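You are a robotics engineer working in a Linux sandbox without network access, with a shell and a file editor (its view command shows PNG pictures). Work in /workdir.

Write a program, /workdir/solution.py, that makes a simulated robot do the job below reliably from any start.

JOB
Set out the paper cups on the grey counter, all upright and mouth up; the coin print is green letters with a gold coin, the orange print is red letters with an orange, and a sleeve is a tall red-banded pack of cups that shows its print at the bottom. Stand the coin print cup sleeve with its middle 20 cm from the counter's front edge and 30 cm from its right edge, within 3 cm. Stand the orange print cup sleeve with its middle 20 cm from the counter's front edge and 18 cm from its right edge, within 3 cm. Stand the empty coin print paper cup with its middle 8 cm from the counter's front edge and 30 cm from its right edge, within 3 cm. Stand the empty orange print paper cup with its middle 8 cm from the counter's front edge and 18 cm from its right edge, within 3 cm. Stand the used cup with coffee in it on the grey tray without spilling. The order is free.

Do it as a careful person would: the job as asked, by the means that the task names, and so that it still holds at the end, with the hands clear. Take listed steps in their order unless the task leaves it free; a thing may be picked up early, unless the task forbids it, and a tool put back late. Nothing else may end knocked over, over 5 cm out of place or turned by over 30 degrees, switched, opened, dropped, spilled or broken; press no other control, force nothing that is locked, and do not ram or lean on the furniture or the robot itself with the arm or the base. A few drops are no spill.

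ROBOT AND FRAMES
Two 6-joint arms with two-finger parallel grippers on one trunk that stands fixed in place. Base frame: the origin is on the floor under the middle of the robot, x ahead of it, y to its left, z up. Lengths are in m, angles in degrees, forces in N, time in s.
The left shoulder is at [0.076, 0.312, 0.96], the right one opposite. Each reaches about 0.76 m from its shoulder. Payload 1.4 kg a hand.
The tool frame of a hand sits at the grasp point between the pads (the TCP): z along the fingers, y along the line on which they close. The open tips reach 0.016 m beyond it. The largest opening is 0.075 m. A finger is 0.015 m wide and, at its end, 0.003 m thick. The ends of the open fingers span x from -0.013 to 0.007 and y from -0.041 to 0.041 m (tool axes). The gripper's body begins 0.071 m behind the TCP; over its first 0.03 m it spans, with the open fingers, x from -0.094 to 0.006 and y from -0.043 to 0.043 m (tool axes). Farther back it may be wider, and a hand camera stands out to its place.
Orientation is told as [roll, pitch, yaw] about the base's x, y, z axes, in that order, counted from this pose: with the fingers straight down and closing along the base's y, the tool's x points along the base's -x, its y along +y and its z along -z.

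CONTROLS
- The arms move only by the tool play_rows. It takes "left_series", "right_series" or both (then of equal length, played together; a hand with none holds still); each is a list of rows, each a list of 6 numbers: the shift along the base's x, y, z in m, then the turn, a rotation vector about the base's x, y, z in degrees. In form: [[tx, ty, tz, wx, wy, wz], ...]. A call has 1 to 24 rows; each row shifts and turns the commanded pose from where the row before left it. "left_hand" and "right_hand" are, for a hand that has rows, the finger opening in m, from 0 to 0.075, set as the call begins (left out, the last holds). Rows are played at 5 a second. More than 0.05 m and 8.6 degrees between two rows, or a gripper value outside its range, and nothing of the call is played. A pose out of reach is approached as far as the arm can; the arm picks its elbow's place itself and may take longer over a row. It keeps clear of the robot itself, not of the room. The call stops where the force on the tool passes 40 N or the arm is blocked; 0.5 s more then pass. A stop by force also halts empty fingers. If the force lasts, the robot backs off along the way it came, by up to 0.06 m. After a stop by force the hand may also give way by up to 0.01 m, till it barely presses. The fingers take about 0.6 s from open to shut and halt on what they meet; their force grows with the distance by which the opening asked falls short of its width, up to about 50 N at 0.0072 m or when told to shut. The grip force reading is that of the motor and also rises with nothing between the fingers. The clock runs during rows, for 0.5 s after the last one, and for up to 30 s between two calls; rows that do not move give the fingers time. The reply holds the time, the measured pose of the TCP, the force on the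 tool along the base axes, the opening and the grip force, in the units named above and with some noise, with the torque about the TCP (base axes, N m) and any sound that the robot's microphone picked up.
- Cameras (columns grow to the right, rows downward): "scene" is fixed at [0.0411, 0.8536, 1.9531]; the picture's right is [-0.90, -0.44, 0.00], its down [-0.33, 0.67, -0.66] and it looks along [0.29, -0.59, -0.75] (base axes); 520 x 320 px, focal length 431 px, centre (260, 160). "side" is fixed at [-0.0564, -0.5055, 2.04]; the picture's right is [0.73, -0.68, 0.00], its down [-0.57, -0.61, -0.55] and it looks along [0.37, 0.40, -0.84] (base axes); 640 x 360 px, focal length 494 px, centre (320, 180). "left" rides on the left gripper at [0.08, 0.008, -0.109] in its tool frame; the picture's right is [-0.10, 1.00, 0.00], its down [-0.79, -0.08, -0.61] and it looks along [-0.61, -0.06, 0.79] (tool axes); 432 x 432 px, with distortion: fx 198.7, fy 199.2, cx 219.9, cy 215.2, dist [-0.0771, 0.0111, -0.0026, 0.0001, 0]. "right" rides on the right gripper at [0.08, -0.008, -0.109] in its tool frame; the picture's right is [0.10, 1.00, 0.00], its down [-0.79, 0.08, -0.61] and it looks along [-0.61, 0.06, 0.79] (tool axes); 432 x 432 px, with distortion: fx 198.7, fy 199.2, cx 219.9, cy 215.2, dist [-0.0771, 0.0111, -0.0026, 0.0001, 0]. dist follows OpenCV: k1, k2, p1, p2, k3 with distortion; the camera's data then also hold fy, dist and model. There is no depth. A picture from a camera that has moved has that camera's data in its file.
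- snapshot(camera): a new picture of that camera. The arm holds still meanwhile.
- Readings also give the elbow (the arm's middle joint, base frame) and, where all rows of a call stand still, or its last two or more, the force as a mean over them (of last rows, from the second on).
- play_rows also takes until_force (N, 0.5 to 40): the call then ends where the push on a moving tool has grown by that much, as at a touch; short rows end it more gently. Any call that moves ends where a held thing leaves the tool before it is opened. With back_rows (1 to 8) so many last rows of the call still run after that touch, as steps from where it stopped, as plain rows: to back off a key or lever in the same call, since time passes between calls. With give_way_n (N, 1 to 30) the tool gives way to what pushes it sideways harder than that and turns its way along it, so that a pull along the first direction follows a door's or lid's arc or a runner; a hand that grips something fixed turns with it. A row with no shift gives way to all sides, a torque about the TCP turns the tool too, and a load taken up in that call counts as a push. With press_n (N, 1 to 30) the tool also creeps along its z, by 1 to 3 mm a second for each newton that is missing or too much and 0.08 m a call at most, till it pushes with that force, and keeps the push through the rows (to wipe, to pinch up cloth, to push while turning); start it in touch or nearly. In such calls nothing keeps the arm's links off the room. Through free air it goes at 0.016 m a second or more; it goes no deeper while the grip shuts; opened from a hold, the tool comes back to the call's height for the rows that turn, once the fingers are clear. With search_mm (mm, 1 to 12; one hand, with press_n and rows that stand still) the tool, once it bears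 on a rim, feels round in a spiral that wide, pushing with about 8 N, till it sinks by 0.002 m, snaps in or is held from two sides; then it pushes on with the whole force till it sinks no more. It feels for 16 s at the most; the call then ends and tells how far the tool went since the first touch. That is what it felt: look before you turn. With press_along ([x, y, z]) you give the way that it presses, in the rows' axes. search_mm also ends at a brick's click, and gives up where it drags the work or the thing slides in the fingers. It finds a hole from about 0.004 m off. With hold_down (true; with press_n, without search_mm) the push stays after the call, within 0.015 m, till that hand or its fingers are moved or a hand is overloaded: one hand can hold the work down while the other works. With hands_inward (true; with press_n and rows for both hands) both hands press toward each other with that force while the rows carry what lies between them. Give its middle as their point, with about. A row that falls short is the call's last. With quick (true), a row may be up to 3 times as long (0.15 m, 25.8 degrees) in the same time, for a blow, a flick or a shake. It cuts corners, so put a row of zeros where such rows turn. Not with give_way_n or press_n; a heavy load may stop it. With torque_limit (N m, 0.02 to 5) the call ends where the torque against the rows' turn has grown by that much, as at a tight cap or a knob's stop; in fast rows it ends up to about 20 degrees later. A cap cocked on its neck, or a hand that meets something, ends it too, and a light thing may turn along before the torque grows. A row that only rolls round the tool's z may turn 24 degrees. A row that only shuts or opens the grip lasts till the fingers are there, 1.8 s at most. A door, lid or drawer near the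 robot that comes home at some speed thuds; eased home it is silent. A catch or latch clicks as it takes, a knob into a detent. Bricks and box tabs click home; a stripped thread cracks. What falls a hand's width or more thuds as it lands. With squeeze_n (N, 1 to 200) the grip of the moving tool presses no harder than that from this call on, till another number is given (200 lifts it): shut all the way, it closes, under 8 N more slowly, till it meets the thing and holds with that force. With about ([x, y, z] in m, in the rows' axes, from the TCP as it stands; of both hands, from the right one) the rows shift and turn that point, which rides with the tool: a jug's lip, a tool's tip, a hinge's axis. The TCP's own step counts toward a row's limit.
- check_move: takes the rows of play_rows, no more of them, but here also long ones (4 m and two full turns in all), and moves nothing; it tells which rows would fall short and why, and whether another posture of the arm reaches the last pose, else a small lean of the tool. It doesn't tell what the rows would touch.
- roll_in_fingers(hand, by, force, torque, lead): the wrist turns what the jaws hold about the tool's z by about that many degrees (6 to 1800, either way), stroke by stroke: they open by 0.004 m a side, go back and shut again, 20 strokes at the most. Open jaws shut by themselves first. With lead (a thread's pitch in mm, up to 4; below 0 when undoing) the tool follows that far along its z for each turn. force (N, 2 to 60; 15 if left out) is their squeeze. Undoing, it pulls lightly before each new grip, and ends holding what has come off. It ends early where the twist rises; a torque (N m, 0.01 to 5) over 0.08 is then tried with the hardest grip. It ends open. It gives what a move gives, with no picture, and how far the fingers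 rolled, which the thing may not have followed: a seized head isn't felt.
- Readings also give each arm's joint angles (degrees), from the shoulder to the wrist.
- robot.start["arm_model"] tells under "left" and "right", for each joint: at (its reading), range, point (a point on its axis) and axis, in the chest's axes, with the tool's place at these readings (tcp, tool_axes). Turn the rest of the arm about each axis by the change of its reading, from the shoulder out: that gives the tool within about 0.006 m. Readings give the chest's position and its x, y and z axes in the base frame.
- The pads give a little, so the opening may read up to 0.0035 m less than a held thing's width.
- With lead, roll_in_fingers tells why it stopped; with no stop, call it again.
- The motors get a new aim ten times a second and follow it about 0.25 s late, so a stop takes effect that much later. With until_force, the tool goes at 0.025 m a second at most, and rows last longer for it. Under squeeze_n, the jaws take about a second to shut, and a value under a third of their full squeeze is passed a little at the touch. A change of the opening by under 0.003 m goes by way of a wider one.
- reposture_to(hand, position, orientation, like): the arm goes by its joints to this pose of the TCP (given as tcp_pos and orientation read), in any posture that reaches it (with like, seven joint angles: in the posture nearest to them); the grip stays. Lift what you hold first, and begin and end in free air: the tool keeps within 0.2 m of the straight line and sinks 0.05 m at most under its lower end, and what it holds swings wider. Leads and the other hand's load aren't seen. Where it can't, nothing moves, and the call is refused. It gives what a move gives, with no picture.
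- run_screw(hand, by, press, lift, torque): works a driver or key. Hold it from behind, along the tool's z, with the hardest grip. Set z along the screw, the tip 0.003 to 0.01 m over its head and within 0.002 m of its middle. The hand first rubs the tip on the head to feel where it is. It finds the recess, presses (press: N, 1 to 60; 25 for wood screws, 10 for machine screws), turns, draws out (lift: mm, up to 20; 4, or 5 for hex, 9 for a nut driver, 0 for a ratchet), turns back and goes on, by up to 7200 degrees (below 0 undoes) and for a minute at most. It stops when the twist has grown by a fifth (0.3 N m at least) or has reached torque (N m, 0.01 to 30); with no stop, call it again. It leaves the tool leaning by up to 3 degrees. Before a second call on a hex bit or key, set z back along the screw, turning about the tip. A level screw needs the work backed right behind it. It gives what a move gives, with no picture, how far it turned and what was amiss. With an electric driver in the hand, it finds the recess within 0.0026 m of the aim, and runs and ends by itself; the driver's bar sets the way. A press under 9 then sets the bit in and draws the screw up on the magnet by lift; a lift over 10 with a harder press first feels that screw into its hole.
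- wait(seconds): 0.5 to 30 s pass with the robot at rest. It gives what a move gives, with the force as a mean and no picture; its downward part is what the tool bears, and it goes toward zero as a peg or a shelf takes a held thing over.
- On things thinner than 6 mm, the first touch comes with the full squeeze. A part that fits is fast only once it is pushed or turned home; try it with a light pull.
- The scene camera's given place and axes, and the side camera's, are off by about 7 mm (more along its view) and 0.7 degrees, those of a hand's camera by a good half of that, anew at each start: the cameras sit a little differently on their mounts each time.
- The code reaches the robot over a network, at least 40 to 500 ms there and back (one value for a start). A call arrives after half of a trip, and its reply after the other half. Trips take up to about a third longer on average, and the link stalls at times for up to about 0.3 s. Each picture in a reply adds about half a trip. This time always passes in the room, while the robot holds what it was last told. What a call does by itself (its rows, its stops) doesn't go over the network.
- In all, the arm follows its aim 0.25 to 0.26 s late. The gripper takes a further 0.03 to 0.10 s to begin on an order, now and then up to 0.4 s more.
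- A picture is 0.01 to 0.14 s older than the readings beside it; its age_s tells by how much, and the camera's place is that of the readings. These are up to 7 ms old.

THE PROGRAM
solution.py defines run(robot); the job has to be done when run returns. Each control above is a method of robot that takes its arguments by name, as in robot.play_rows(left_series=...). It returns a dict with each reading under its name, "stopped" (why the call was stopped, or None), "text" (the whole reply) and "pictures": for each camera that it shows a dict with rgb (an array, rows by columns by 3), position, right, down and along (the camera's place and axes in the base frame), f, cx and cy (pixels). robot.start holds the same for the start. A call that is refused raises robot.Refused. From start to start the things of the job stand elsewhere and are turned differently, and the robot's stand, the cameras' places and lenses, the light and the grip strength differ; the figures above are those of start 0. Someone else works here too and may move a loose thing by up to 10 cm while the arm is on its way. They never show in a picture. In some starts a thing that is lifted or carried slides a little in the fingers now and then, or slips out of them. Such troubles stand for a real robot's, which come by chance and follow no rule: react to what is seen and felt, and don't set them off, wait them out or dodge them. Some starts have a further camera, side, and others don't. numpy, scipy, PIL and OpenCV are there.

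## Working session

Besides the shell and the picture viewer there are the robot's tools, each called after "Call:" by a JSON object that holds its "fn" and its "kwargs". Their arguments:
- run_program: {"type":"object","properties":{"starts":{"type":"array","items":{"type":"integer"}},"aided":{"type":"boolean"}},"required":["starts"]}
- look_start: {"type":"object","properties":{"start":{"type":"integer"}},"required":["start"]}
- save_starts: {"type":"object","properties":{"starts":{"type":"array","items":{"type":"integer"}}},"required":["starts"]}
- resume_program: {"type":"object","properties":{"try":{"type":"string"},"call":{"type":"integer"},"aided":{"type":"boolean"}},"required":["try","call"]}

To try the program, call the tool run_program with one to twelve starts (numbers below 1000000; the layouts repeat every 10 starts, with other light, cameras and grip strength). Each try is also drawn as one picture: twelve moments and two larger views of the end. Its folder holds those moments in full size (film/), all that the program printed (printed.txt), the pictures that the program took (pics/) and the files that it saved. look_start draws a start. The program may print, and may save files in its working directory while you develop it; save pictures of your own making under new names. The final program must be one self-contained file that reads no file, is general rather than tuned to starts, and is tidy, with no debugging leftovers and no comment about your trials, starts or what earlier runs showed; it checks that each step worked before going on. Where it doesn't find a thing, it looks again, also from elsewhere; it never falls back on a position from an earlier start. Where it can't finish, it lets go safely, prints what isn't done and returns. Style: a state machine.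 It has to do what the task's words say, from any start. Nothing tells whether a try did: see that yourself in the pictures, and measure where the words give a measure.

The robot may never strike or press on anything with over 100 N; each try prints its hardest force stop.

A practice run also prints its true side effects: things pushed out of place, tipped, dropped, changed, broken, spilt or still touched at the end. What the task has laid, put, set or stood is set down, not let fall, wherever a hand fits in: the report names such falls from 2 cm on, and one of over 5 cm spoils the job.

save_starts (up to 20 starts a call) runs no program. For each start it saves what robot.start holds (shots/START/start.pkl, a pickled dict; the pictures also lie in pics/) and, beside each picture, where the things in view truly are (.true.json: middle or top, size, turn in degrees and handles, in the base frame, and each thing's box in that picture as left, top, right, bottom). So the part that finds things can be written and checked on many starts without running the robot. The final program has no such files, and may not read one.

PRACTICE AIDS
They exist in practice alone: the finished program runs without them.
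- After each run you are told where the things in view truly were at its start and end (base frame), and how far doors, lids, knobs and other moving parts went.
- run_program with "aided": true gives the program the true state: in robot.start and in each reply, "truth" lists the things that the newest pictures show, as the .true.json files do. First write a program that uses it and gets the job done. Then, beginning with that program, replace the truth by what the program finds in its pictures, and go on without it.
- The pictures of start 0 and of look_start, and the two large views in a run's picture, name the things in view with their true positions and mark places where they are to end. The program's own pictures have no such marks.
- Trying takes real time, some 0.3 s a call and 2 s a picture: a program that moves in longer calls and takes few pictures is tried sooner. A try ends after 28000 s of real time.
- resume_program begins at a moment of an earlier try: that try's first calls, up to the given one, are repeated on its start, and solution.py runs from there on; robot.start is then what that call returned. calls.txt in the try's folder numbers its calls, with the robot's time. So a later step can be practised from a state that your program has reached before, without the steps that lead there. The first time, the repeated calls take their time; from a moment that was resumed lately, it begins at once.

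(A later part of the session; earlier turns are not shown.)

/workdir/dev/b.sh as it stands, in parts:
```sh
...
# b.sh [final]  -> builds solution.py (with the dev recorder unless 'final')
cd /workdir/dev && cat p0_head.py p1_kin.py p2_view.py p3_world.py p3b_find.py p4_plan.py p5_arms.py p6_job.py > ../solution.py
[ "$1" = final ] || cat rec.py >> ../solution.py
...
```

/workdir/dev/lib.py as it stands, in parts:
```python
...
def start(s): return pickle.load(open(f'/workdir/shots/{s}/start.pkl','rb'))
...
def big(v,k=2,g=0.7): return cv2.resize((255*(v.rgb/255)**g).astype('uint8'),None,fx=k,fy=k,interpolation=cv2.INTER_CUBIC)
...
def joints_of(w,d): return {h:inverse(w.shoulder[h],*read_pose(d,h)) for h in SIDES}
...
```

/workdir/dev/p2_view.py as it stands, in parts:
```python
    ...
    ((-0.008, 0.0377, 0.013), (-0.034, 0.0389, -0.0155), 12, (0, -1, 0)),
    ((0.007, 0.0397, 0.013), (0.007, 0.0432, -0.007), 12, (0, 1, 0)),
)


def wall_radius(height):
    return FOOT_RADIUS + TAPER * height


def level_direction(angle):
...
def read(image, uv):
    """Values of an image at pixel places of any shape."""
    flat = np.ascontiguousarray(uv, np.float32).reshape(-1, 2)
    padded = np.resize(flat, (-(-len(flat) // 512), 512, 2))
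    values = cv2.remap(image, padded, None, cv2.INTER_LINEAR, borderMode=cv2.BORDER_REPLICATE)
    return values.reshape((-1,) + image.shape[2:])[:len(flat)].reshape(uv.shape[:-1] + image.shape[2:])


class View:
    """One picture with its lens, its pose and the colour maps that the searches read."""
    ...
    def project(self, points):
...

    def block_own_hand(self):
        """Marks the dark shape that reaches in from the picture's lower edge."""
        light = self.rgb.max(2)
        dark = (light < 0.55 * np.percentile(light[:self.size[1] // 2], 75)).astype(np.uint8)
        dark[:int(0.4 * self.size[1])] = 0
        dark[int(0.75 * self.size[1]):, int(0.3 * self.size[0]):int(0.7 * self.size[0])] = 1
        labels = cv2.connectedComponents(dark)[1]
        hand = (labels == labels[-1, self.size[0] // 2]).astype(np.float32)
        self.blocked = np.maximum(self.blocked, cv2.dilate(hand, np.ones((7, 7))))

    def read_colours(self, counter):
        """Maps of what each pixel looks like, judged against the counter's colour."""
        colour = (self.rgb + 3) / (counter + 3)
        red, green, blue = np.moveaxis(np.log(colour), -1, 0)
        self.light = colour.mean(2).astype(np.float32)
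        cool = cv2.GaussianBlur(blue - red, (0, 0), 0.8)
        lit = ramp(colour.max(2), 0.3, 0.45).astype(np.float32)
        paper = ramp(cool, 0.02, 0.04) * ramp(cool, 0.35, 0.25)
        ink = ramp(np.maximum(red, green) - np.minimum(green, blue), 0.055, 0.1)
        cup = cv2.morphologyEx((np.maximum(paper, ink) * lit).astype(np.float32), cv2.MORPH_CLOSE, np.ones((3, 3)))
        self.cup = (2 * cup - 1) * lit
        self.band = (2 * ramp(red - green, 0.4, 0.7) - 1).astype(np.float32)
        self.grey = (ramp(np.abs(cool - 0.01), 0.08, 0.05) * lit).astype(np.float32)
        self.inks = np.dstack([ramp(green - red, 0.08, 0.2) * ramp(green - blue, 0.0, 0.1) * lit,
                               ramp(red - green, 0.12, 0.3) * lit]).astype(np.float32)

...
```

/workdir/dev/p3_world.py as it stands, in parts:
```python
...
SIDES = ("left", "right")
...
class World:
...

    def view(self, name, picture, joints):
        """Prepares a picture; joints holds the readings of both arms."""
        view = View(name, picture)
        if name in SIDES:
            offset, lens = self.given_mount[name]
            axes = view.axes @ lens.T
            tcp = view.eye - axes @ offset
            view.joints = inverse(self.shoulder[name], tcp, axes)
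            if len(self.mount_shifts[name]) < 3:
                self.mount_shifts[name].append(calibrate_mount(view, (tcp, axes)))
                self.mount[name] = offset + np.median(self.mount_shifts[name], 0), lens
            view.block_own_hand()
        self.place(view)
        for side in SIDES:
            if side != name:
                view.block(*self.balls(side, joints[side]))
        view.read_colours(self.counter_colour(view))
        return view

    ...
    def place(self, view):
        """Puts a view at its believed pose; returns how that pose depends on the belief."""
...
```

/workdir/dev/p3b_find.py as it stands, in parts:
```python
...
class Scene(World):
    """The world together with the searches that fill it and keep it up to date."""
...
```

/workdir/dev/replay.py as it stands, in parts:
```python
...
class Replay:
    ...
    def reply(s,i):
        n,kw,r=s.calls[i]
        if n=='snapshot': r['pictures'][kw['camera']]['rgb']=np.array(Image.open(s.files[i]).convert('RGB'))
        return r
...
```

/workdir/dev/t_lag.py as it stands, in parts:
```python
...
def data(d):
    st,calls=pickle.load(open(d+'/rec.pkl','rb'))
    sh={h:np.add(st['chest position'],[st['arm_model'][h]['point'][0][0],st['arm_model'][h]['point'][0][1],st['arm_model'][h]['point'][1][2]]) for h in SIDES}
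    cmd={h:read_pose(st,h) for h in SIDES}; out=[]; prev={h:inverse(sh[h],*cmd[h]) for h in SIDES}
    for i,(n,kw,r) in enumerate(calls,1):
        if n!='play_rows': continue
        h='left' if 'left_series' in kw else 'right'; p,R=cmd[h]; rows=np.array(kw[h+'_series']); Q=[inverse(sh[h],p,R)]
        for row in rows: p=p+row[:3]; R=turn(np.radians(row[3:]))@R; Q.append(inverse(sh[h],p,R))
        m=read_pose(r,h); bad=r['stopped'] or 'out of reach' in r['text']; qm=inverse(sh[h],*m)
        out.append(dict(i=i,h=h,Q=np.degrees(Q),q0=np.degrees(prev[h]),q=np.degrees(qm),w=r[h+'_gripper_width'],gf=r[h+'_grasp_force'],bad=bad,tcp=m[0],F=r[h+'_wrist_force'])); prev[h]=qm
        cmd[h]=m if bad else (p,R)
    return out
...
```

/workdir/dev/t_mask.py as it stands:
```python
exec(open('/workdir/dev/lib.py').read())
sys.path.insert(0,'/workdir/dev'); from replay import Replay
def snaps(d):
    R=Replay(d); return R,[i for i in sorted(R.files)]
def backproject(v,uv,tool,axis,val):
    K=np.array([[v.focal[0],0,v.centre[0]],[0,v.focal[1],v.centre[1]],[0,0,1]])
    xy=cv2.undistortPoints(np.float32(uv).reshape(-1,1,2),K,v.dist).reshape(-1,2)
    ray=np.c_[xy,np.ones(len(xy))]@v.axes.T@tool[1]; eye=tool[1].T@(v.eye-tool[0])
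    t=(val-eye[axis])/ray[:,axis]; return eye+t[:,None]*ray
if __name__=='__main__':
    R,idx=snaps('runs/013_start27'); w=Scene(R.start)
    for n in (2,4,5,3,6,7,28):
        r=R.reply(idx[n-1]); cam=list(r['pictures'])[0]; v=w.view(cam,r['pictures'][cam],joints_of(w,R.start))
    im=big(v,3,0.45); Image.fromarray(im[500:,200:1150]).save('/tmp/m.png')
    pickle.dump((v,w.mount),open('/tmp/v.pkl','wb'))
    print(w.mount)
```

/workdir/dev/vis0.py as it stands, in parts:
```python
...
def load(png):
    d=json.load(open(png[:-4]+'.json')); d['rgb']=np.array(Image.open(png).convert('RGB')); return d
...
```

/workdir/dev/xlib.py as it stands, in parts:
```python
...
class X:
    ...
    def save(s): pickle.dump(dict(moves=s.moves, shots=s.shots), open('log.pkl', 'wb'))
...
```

View /tmp/m.png

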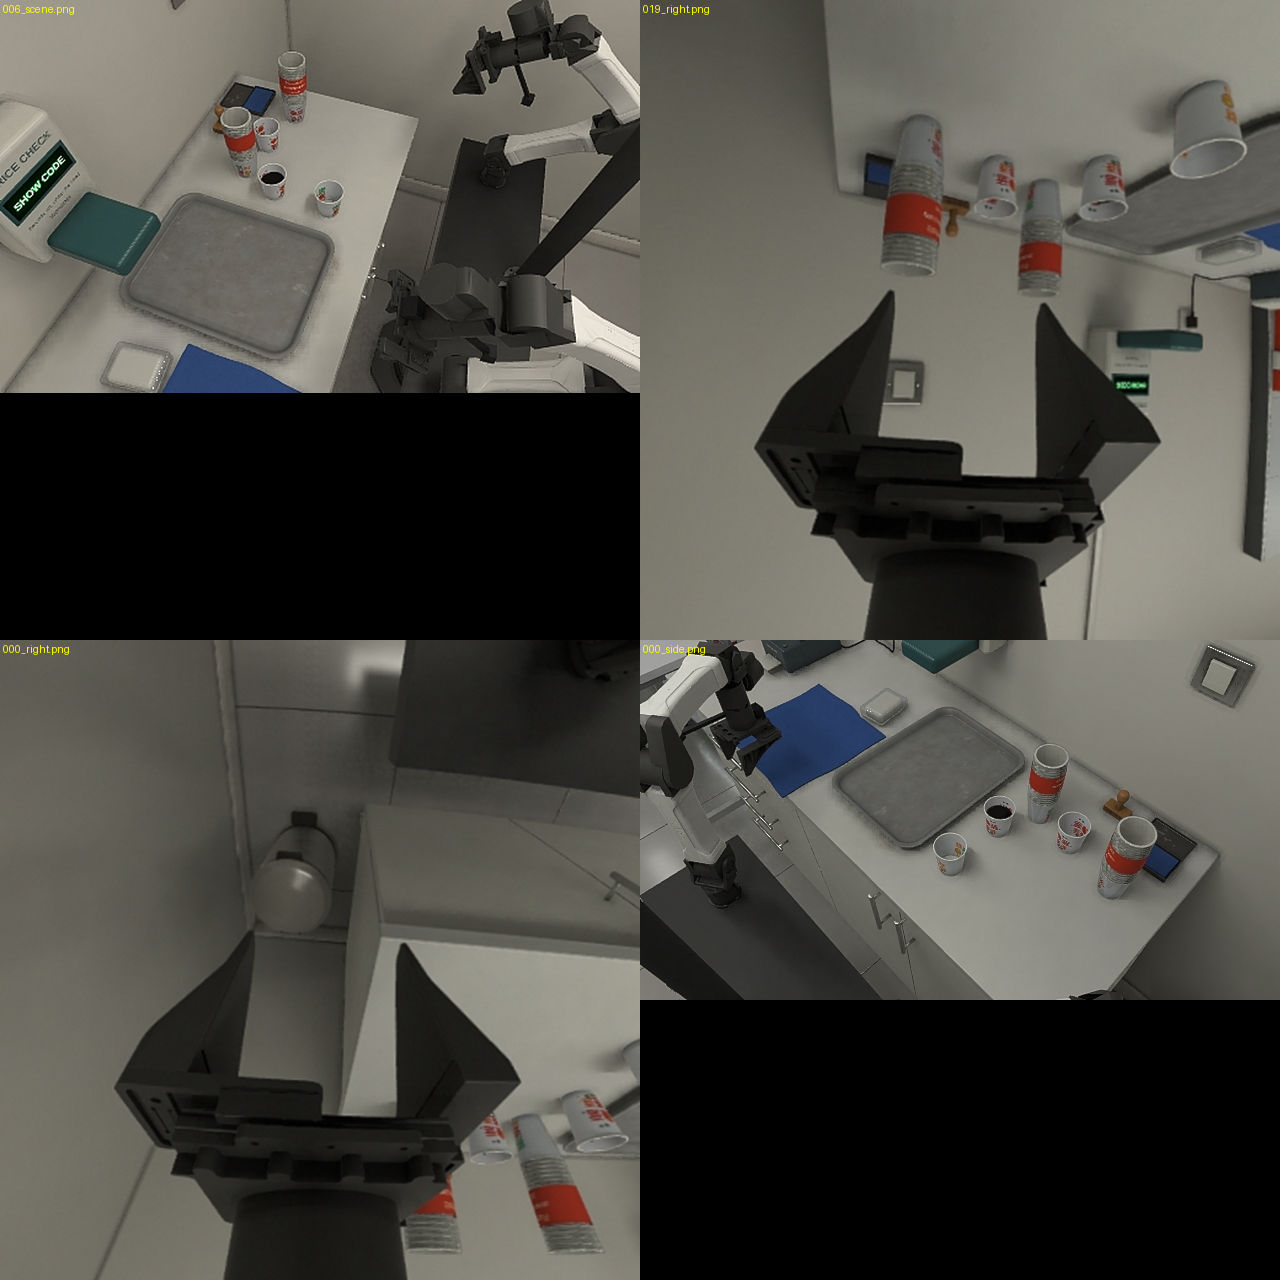

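```bash
cd /workdir; python3 - <<'EOF'
from PIL import Image
a=Image.open('start0/pics/000_side.png').convert('RGB'); print(a.size)
a.resize((a.width*2,a.height*2),Image.LANCZOS).save('/tmp/m.png')
EOF
python3 -c "
import json,glob
for t in json.load(open('/workdir/shots/0/pics/000_side.true.json'))['things']: print(t['name'],t.get('top'),t.get('centre'))
print(json.load(open('/workdir/shots/0/pics/000_side.true.json')).keys())"
```

```text
(640, 360)
orange print paper cup None [0.53, 0.036, 0.939]
tray [0.544, 0.326, 0.904] None
orange print paper cup None [0.63, -0.131, 0.939]
service counter [0.48, 0.44, 0.9] None
coin print paper cup None [0.394, 0.054, 0.939]
coin print cup sleeve None [0.658, -0.005, 1.002]
orange print cup sleeve None [0.597, -0.25, 1.005]
sorting tray None [0.544, 0.326, 0.911]
microfibre cloth None [0.51, 0.669, 0.903]
right stock cupboard door None [0.394, -0.084, 0.51]
ink pad None [0.76, -0.254, 0.908]
dict_keys(['time_s', 'things'])
```

View /tmp/m.png

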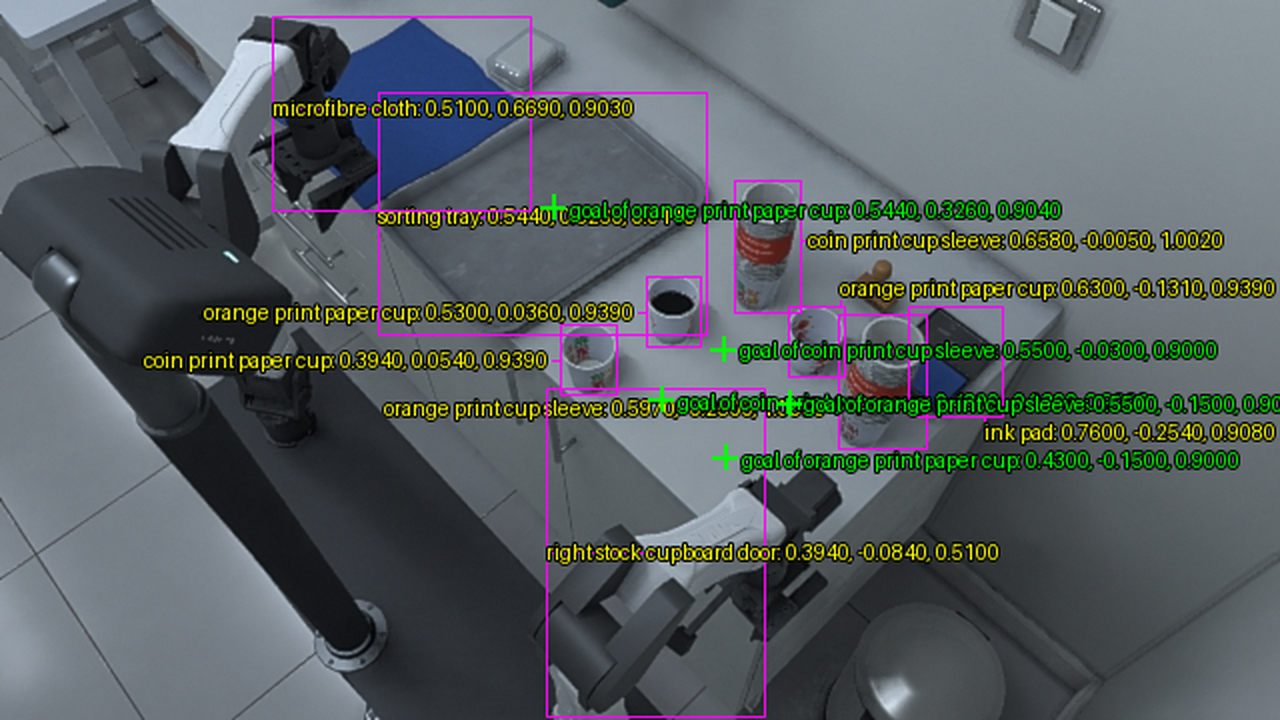

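```bash
cd /workdir; cat > /tmp/w.py <<'EOF'
exec(open('/workdir/dev/lib.py').read())
def bp(p,uv,z):
    v=View('x',p); K=np.array([[v.focal[0],0,v.centre[0]],[0,v.focal[1],v.centre[1]],[0,0,1]])
    xy=cv2.undistortPoints(np.float32(uv).reshape(-1,1,2),K,v.dist).reshape(-1,2); ray=np.c_[xy,np.ones(len(xy))]@v.axes.T
    return v.eye+((z-v.eye[2])/ray[:,2])[:,None]*ray
st=pickle.load(open('runs/013_start27/rec.pkl','rb'))[0]
p=dict(st['pictures']['right'],rgb=np.zeros((432,432,3))); print(bp(p,[(152,0),(165,150)],0))
p=dict(st['pictures']['scene'],rgb=np.zeros((320,520,3))); print(bp(p,np.array([(400,188),(455,195)])*520/640,0))
p=start(0)['pictures']['side']; print(bp(p,np.array([(1090,690),(1270,565),(930,530)])/2,0))
EOF
python3 /tmp/w.py; grep -h "MOVE" runs/01[23]*/log.txt | grep right | sort -k7 | awk '{print}' | cut -c1-70 | uniq | head -50
```

```text
[[-0.0662 -0.7714  0.    ]
 [ 0.5784 -0.7461  0.    ]]
[[ 0.3434 -0.8768  0.    ]
 [ 0.0628 -0.9302  0.    ]]
[[ 0.9712 -0.7407  0.    ]
 [ 1.4858 -0.8594  0.    ]
 [ 1.0136 -0.3041  0.    ]]
   MOVE orange cup right dip 45 head [ 7.5 30. ] to [ 0.437 -0.197] n 
   MOVE coin sleeve right dip 13 head [ 7.5 75. ] to [ 0.502 -0.13 ] n
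   MOVE orange cup right dip 32 head [-22.5 -22.5] to [ 0.44  -0.149] 
   MOVE orange cup right dip 21 head [-30.  45.] to [ 0.39  -0.244] n 
   MOVE orange cup right dip 21 head [-37.5   7.5] to [ 0.435 -0.243] 
   MOVE orange cup right dip 21 head [-37.5  37.5] to [ 0.391 -0.244] 
   MOVE orange cup right dip 32 head [15.  37.5] to [ 0.383 -0.249] n 
   MOVE orange cup right dip 32 head [15.  37.5] to [ 0.384 -0.249] n 
   MOVE orange cup right dip 32 head [15. 15.] to [ 0.39  -0.246] n 21
   MOVE orange cup right dip 32 head [15. 45.] to [ 0.433 -0.196] n 15
   MOVE orange cup right dip 45 head [22.5 22.5] to [ 0.435 -0.197] n 
   MOVE orange cup right dip 32 head [22.5 45. ] to [ 0.437 -0.197] n 
   MOVE coin cup right dip 45 head [30. 30.] to [ 0.434 -0.122] n 8 co
   MOVE coin cup right dip 45 head [37.5 37.5] to [ 0.389 -0.123] n 7 
   MOVE coin sleeve right dip 13 head [37.5 75. ] to [ 0.553 -0.076] n
   MOVE coin sleeve right dip 20 head [37.5 82.5] to [ 0.558 -0.076] n
   MOVE orange sleeve right dip 13 head [45. 60.] to [ 0.503 -0.25 ] n
   MOVE coin sleeve right dip 13 head [45. 75.] to [ 0.51  -0.124] n 1
   MOVE coin sleeve right dip 13 head [45. 75.] to [ 0.555 -0.122] n 1
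   MOVE coin sleeve right dip 13 head [45. 75.] to [ 0.557 -0.077] n 8
   MOVE coin cup right dip 45 head [52.5 52.5] to [ 0.389 -0.128] n 7 
   MOVE orange sleeve right dip 13 head [52.5 60. ] to [ 0.511 -0.244]
   MOVE orange sleeve right dip 13 head [52.5 67.5] to [ 0.555 -0.195]
   MOVE orange sleeve right dip 13 head [52.5 67.5] to [ 0.555 -0.242]
   MOVE orange sleeve right dip 13 head [52.5 67.5] to [ 0.556 -0.197]
   MOVE orange sleeve right dip 13 head [52.5 67.5] to [ 0.556 -0.202]
   MOVE orange sleeve right dip 13 head [52.5 67.5] to [ 0.556 -0.203]
   MOVE orange sleeve right dip 13 head [52.5 67.5] to [ 0.557 -0.197]
   MOVE orange sleeve right dip 13 head [52.5 67.5] to [ 0.557 -0.198]
   MOVE orange sleeve right dip 13 head [52.5 67.5] to [ 0.557 -0.199]
   MOVE orange sleeve right dip 13 head [52.5 67.5] to [ 0.557 -0.2  ]
   MOVE orange sleeve right dip 13 head [52.5 67.5] to [ 0.557 -0.201]
   MOVE orange sleeve right dip 13 head [52.5 67.5] to [ 0.557 -0.202]
   MOVE coin sleeve right dip 13 head [60.   7.5] to [ 0.556 -0.076] n
   MOVE orange sleeve right dip 13 head [60.  67.5] to [ 0.554 -0.196]
   MOVE orange sleeve right dip 13 head [60.  67.5] to [ 0.559 -0.196]
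   MOVE orange sleeve right dip 20 head [60. 75.] to [ 0.562 -0.146] n
   MOVE coin cup right dip 45 head [67.5 67.5] to [ 0.432 -0.076] n 6 
   MOVE orange sleeve right dip 20 head [67.5 90. ] to [0.509 0.053] n
```

```bash
cd /workdir/dev; python3 - <<'EOF'
import re
def sub(f,a,b,n=1):
    s=open(f).read(); assert s.count(a)>=1,(f,a); open(f,'w').write(s.replace(a,b) if n==0 else s.replace(a,b,n))
sub('p2_view.py','''    ((0.007, 0.0397, 0.013), (0.007, 0.0432, -0.007), 12, (0, 1, 0)),
)
''','''    ((0.007, 0.0397, 0.013), (0.007, 0.0432, -0.007), 12, (0, 1, 0)),
)
FINGER_CORNERS = np.array([   # in the tool frame, with y counted from the finger's inner face
    [0.007, 0, 0.016], [-0.005, 0, 0.016], [0.007, 0.003, 0.016], [0.007, 0.022, -0.05], [0.007, 0.023, -0.07],
    [0.007, 0.005, -0.085], [-0.094, 0.004, -0.057]])
BODY_CORNERS = [np.array(list(itertools.product(*spans))) for spans in (
    ((-0.06, 0.007), (-0.045, 0.045), (-0.085, -0.066)), ((-0.06, -0.01), (-0.027, 0.027), (-0.125, -0.085)))]
''')
s=open('p2_view.py').read()
a=s.index('    def block_own_hand'); b=s.index('    def read_colours')
s=s[:a]+'''    def block_own_hand(self, opening):
        """Marks what the hand that carries this camera covers."""
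        tcp, axes = self.tool
        finger = FINGER_CORNERS + (0, opening / 2, 0)
        for corners in (finger, finger * (1, -1, 1), *BODY_CORNERS):
            hull = cv2.convexHull(self.project(tcp + corners @ axes.T).round().astype(np.int32))
            cv2.fillConvexPoly(self.blocked, hull, 1.0)
            cv2.polylines(self.blocked, [hull], True, 1.0, 6)

'''+s[b:]
open('p2_view.py','w').write(s)
sub('p3_world.py','''    def view(self, name, picture, joints):
        """Prepares a picture; joints holds the readings of both arms."""''','''    def view(self, name, picture, joints, openings):
        """Prepares a picture; joints and openings hold the readings of both arms."""''')
sub('p3_world.py','''            view.block_own_hand()
        self.place(view)
        for side in SIDES:
            if side != name:
''','''        self.place(view)
        for side in SIDES:
            if side == name:
                view.block_own_hand(openings[side])
            else:
''')
EOF
cd ..; cat > /tmp/m1.py <<'EOF'
__name__='x'
exec(open('/workdir/dev/t_mask.py').read())
ims=[]
for run,ns in (('runs/013_start27',(30,32,81)),('runs/013_start22',(16,17,36))):
    R,idx=snaps(run); w=Scene(R.start)
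    for n in (2,4,5,3,6,7)+ns:
        r=R.reply(idx[n-1]); cam=list(r['pictures'])[0]; last=[c[2] for c in R.calls[:idx[n-1]] if c[0]=='play_rows'][-1]
        v=w.view(cam,r['pictures'][cam],joints_of(w,last),{h:last[h+'_gripper_width'] for h in SIDES})
        if n in ns:
            im=big(v,1,0.5); c=cv2.findContours((v.blocked>0.5).astype('uint8'),cv2.RETR_LIST,cv2.CHAIN_APPROX_NONE)[0]; cv2.drawContours(im,c,-1,(0,255,255)); ims.append(cv2.resize(im,(432,432)))
Image.fromarray(np.vstack([np.hstack(ims[:3]),np.hstack(ims[3:])])).save('/tmp/m.png')
EOF
python3 /tmp/m1.py
```

```text
(no output)
```

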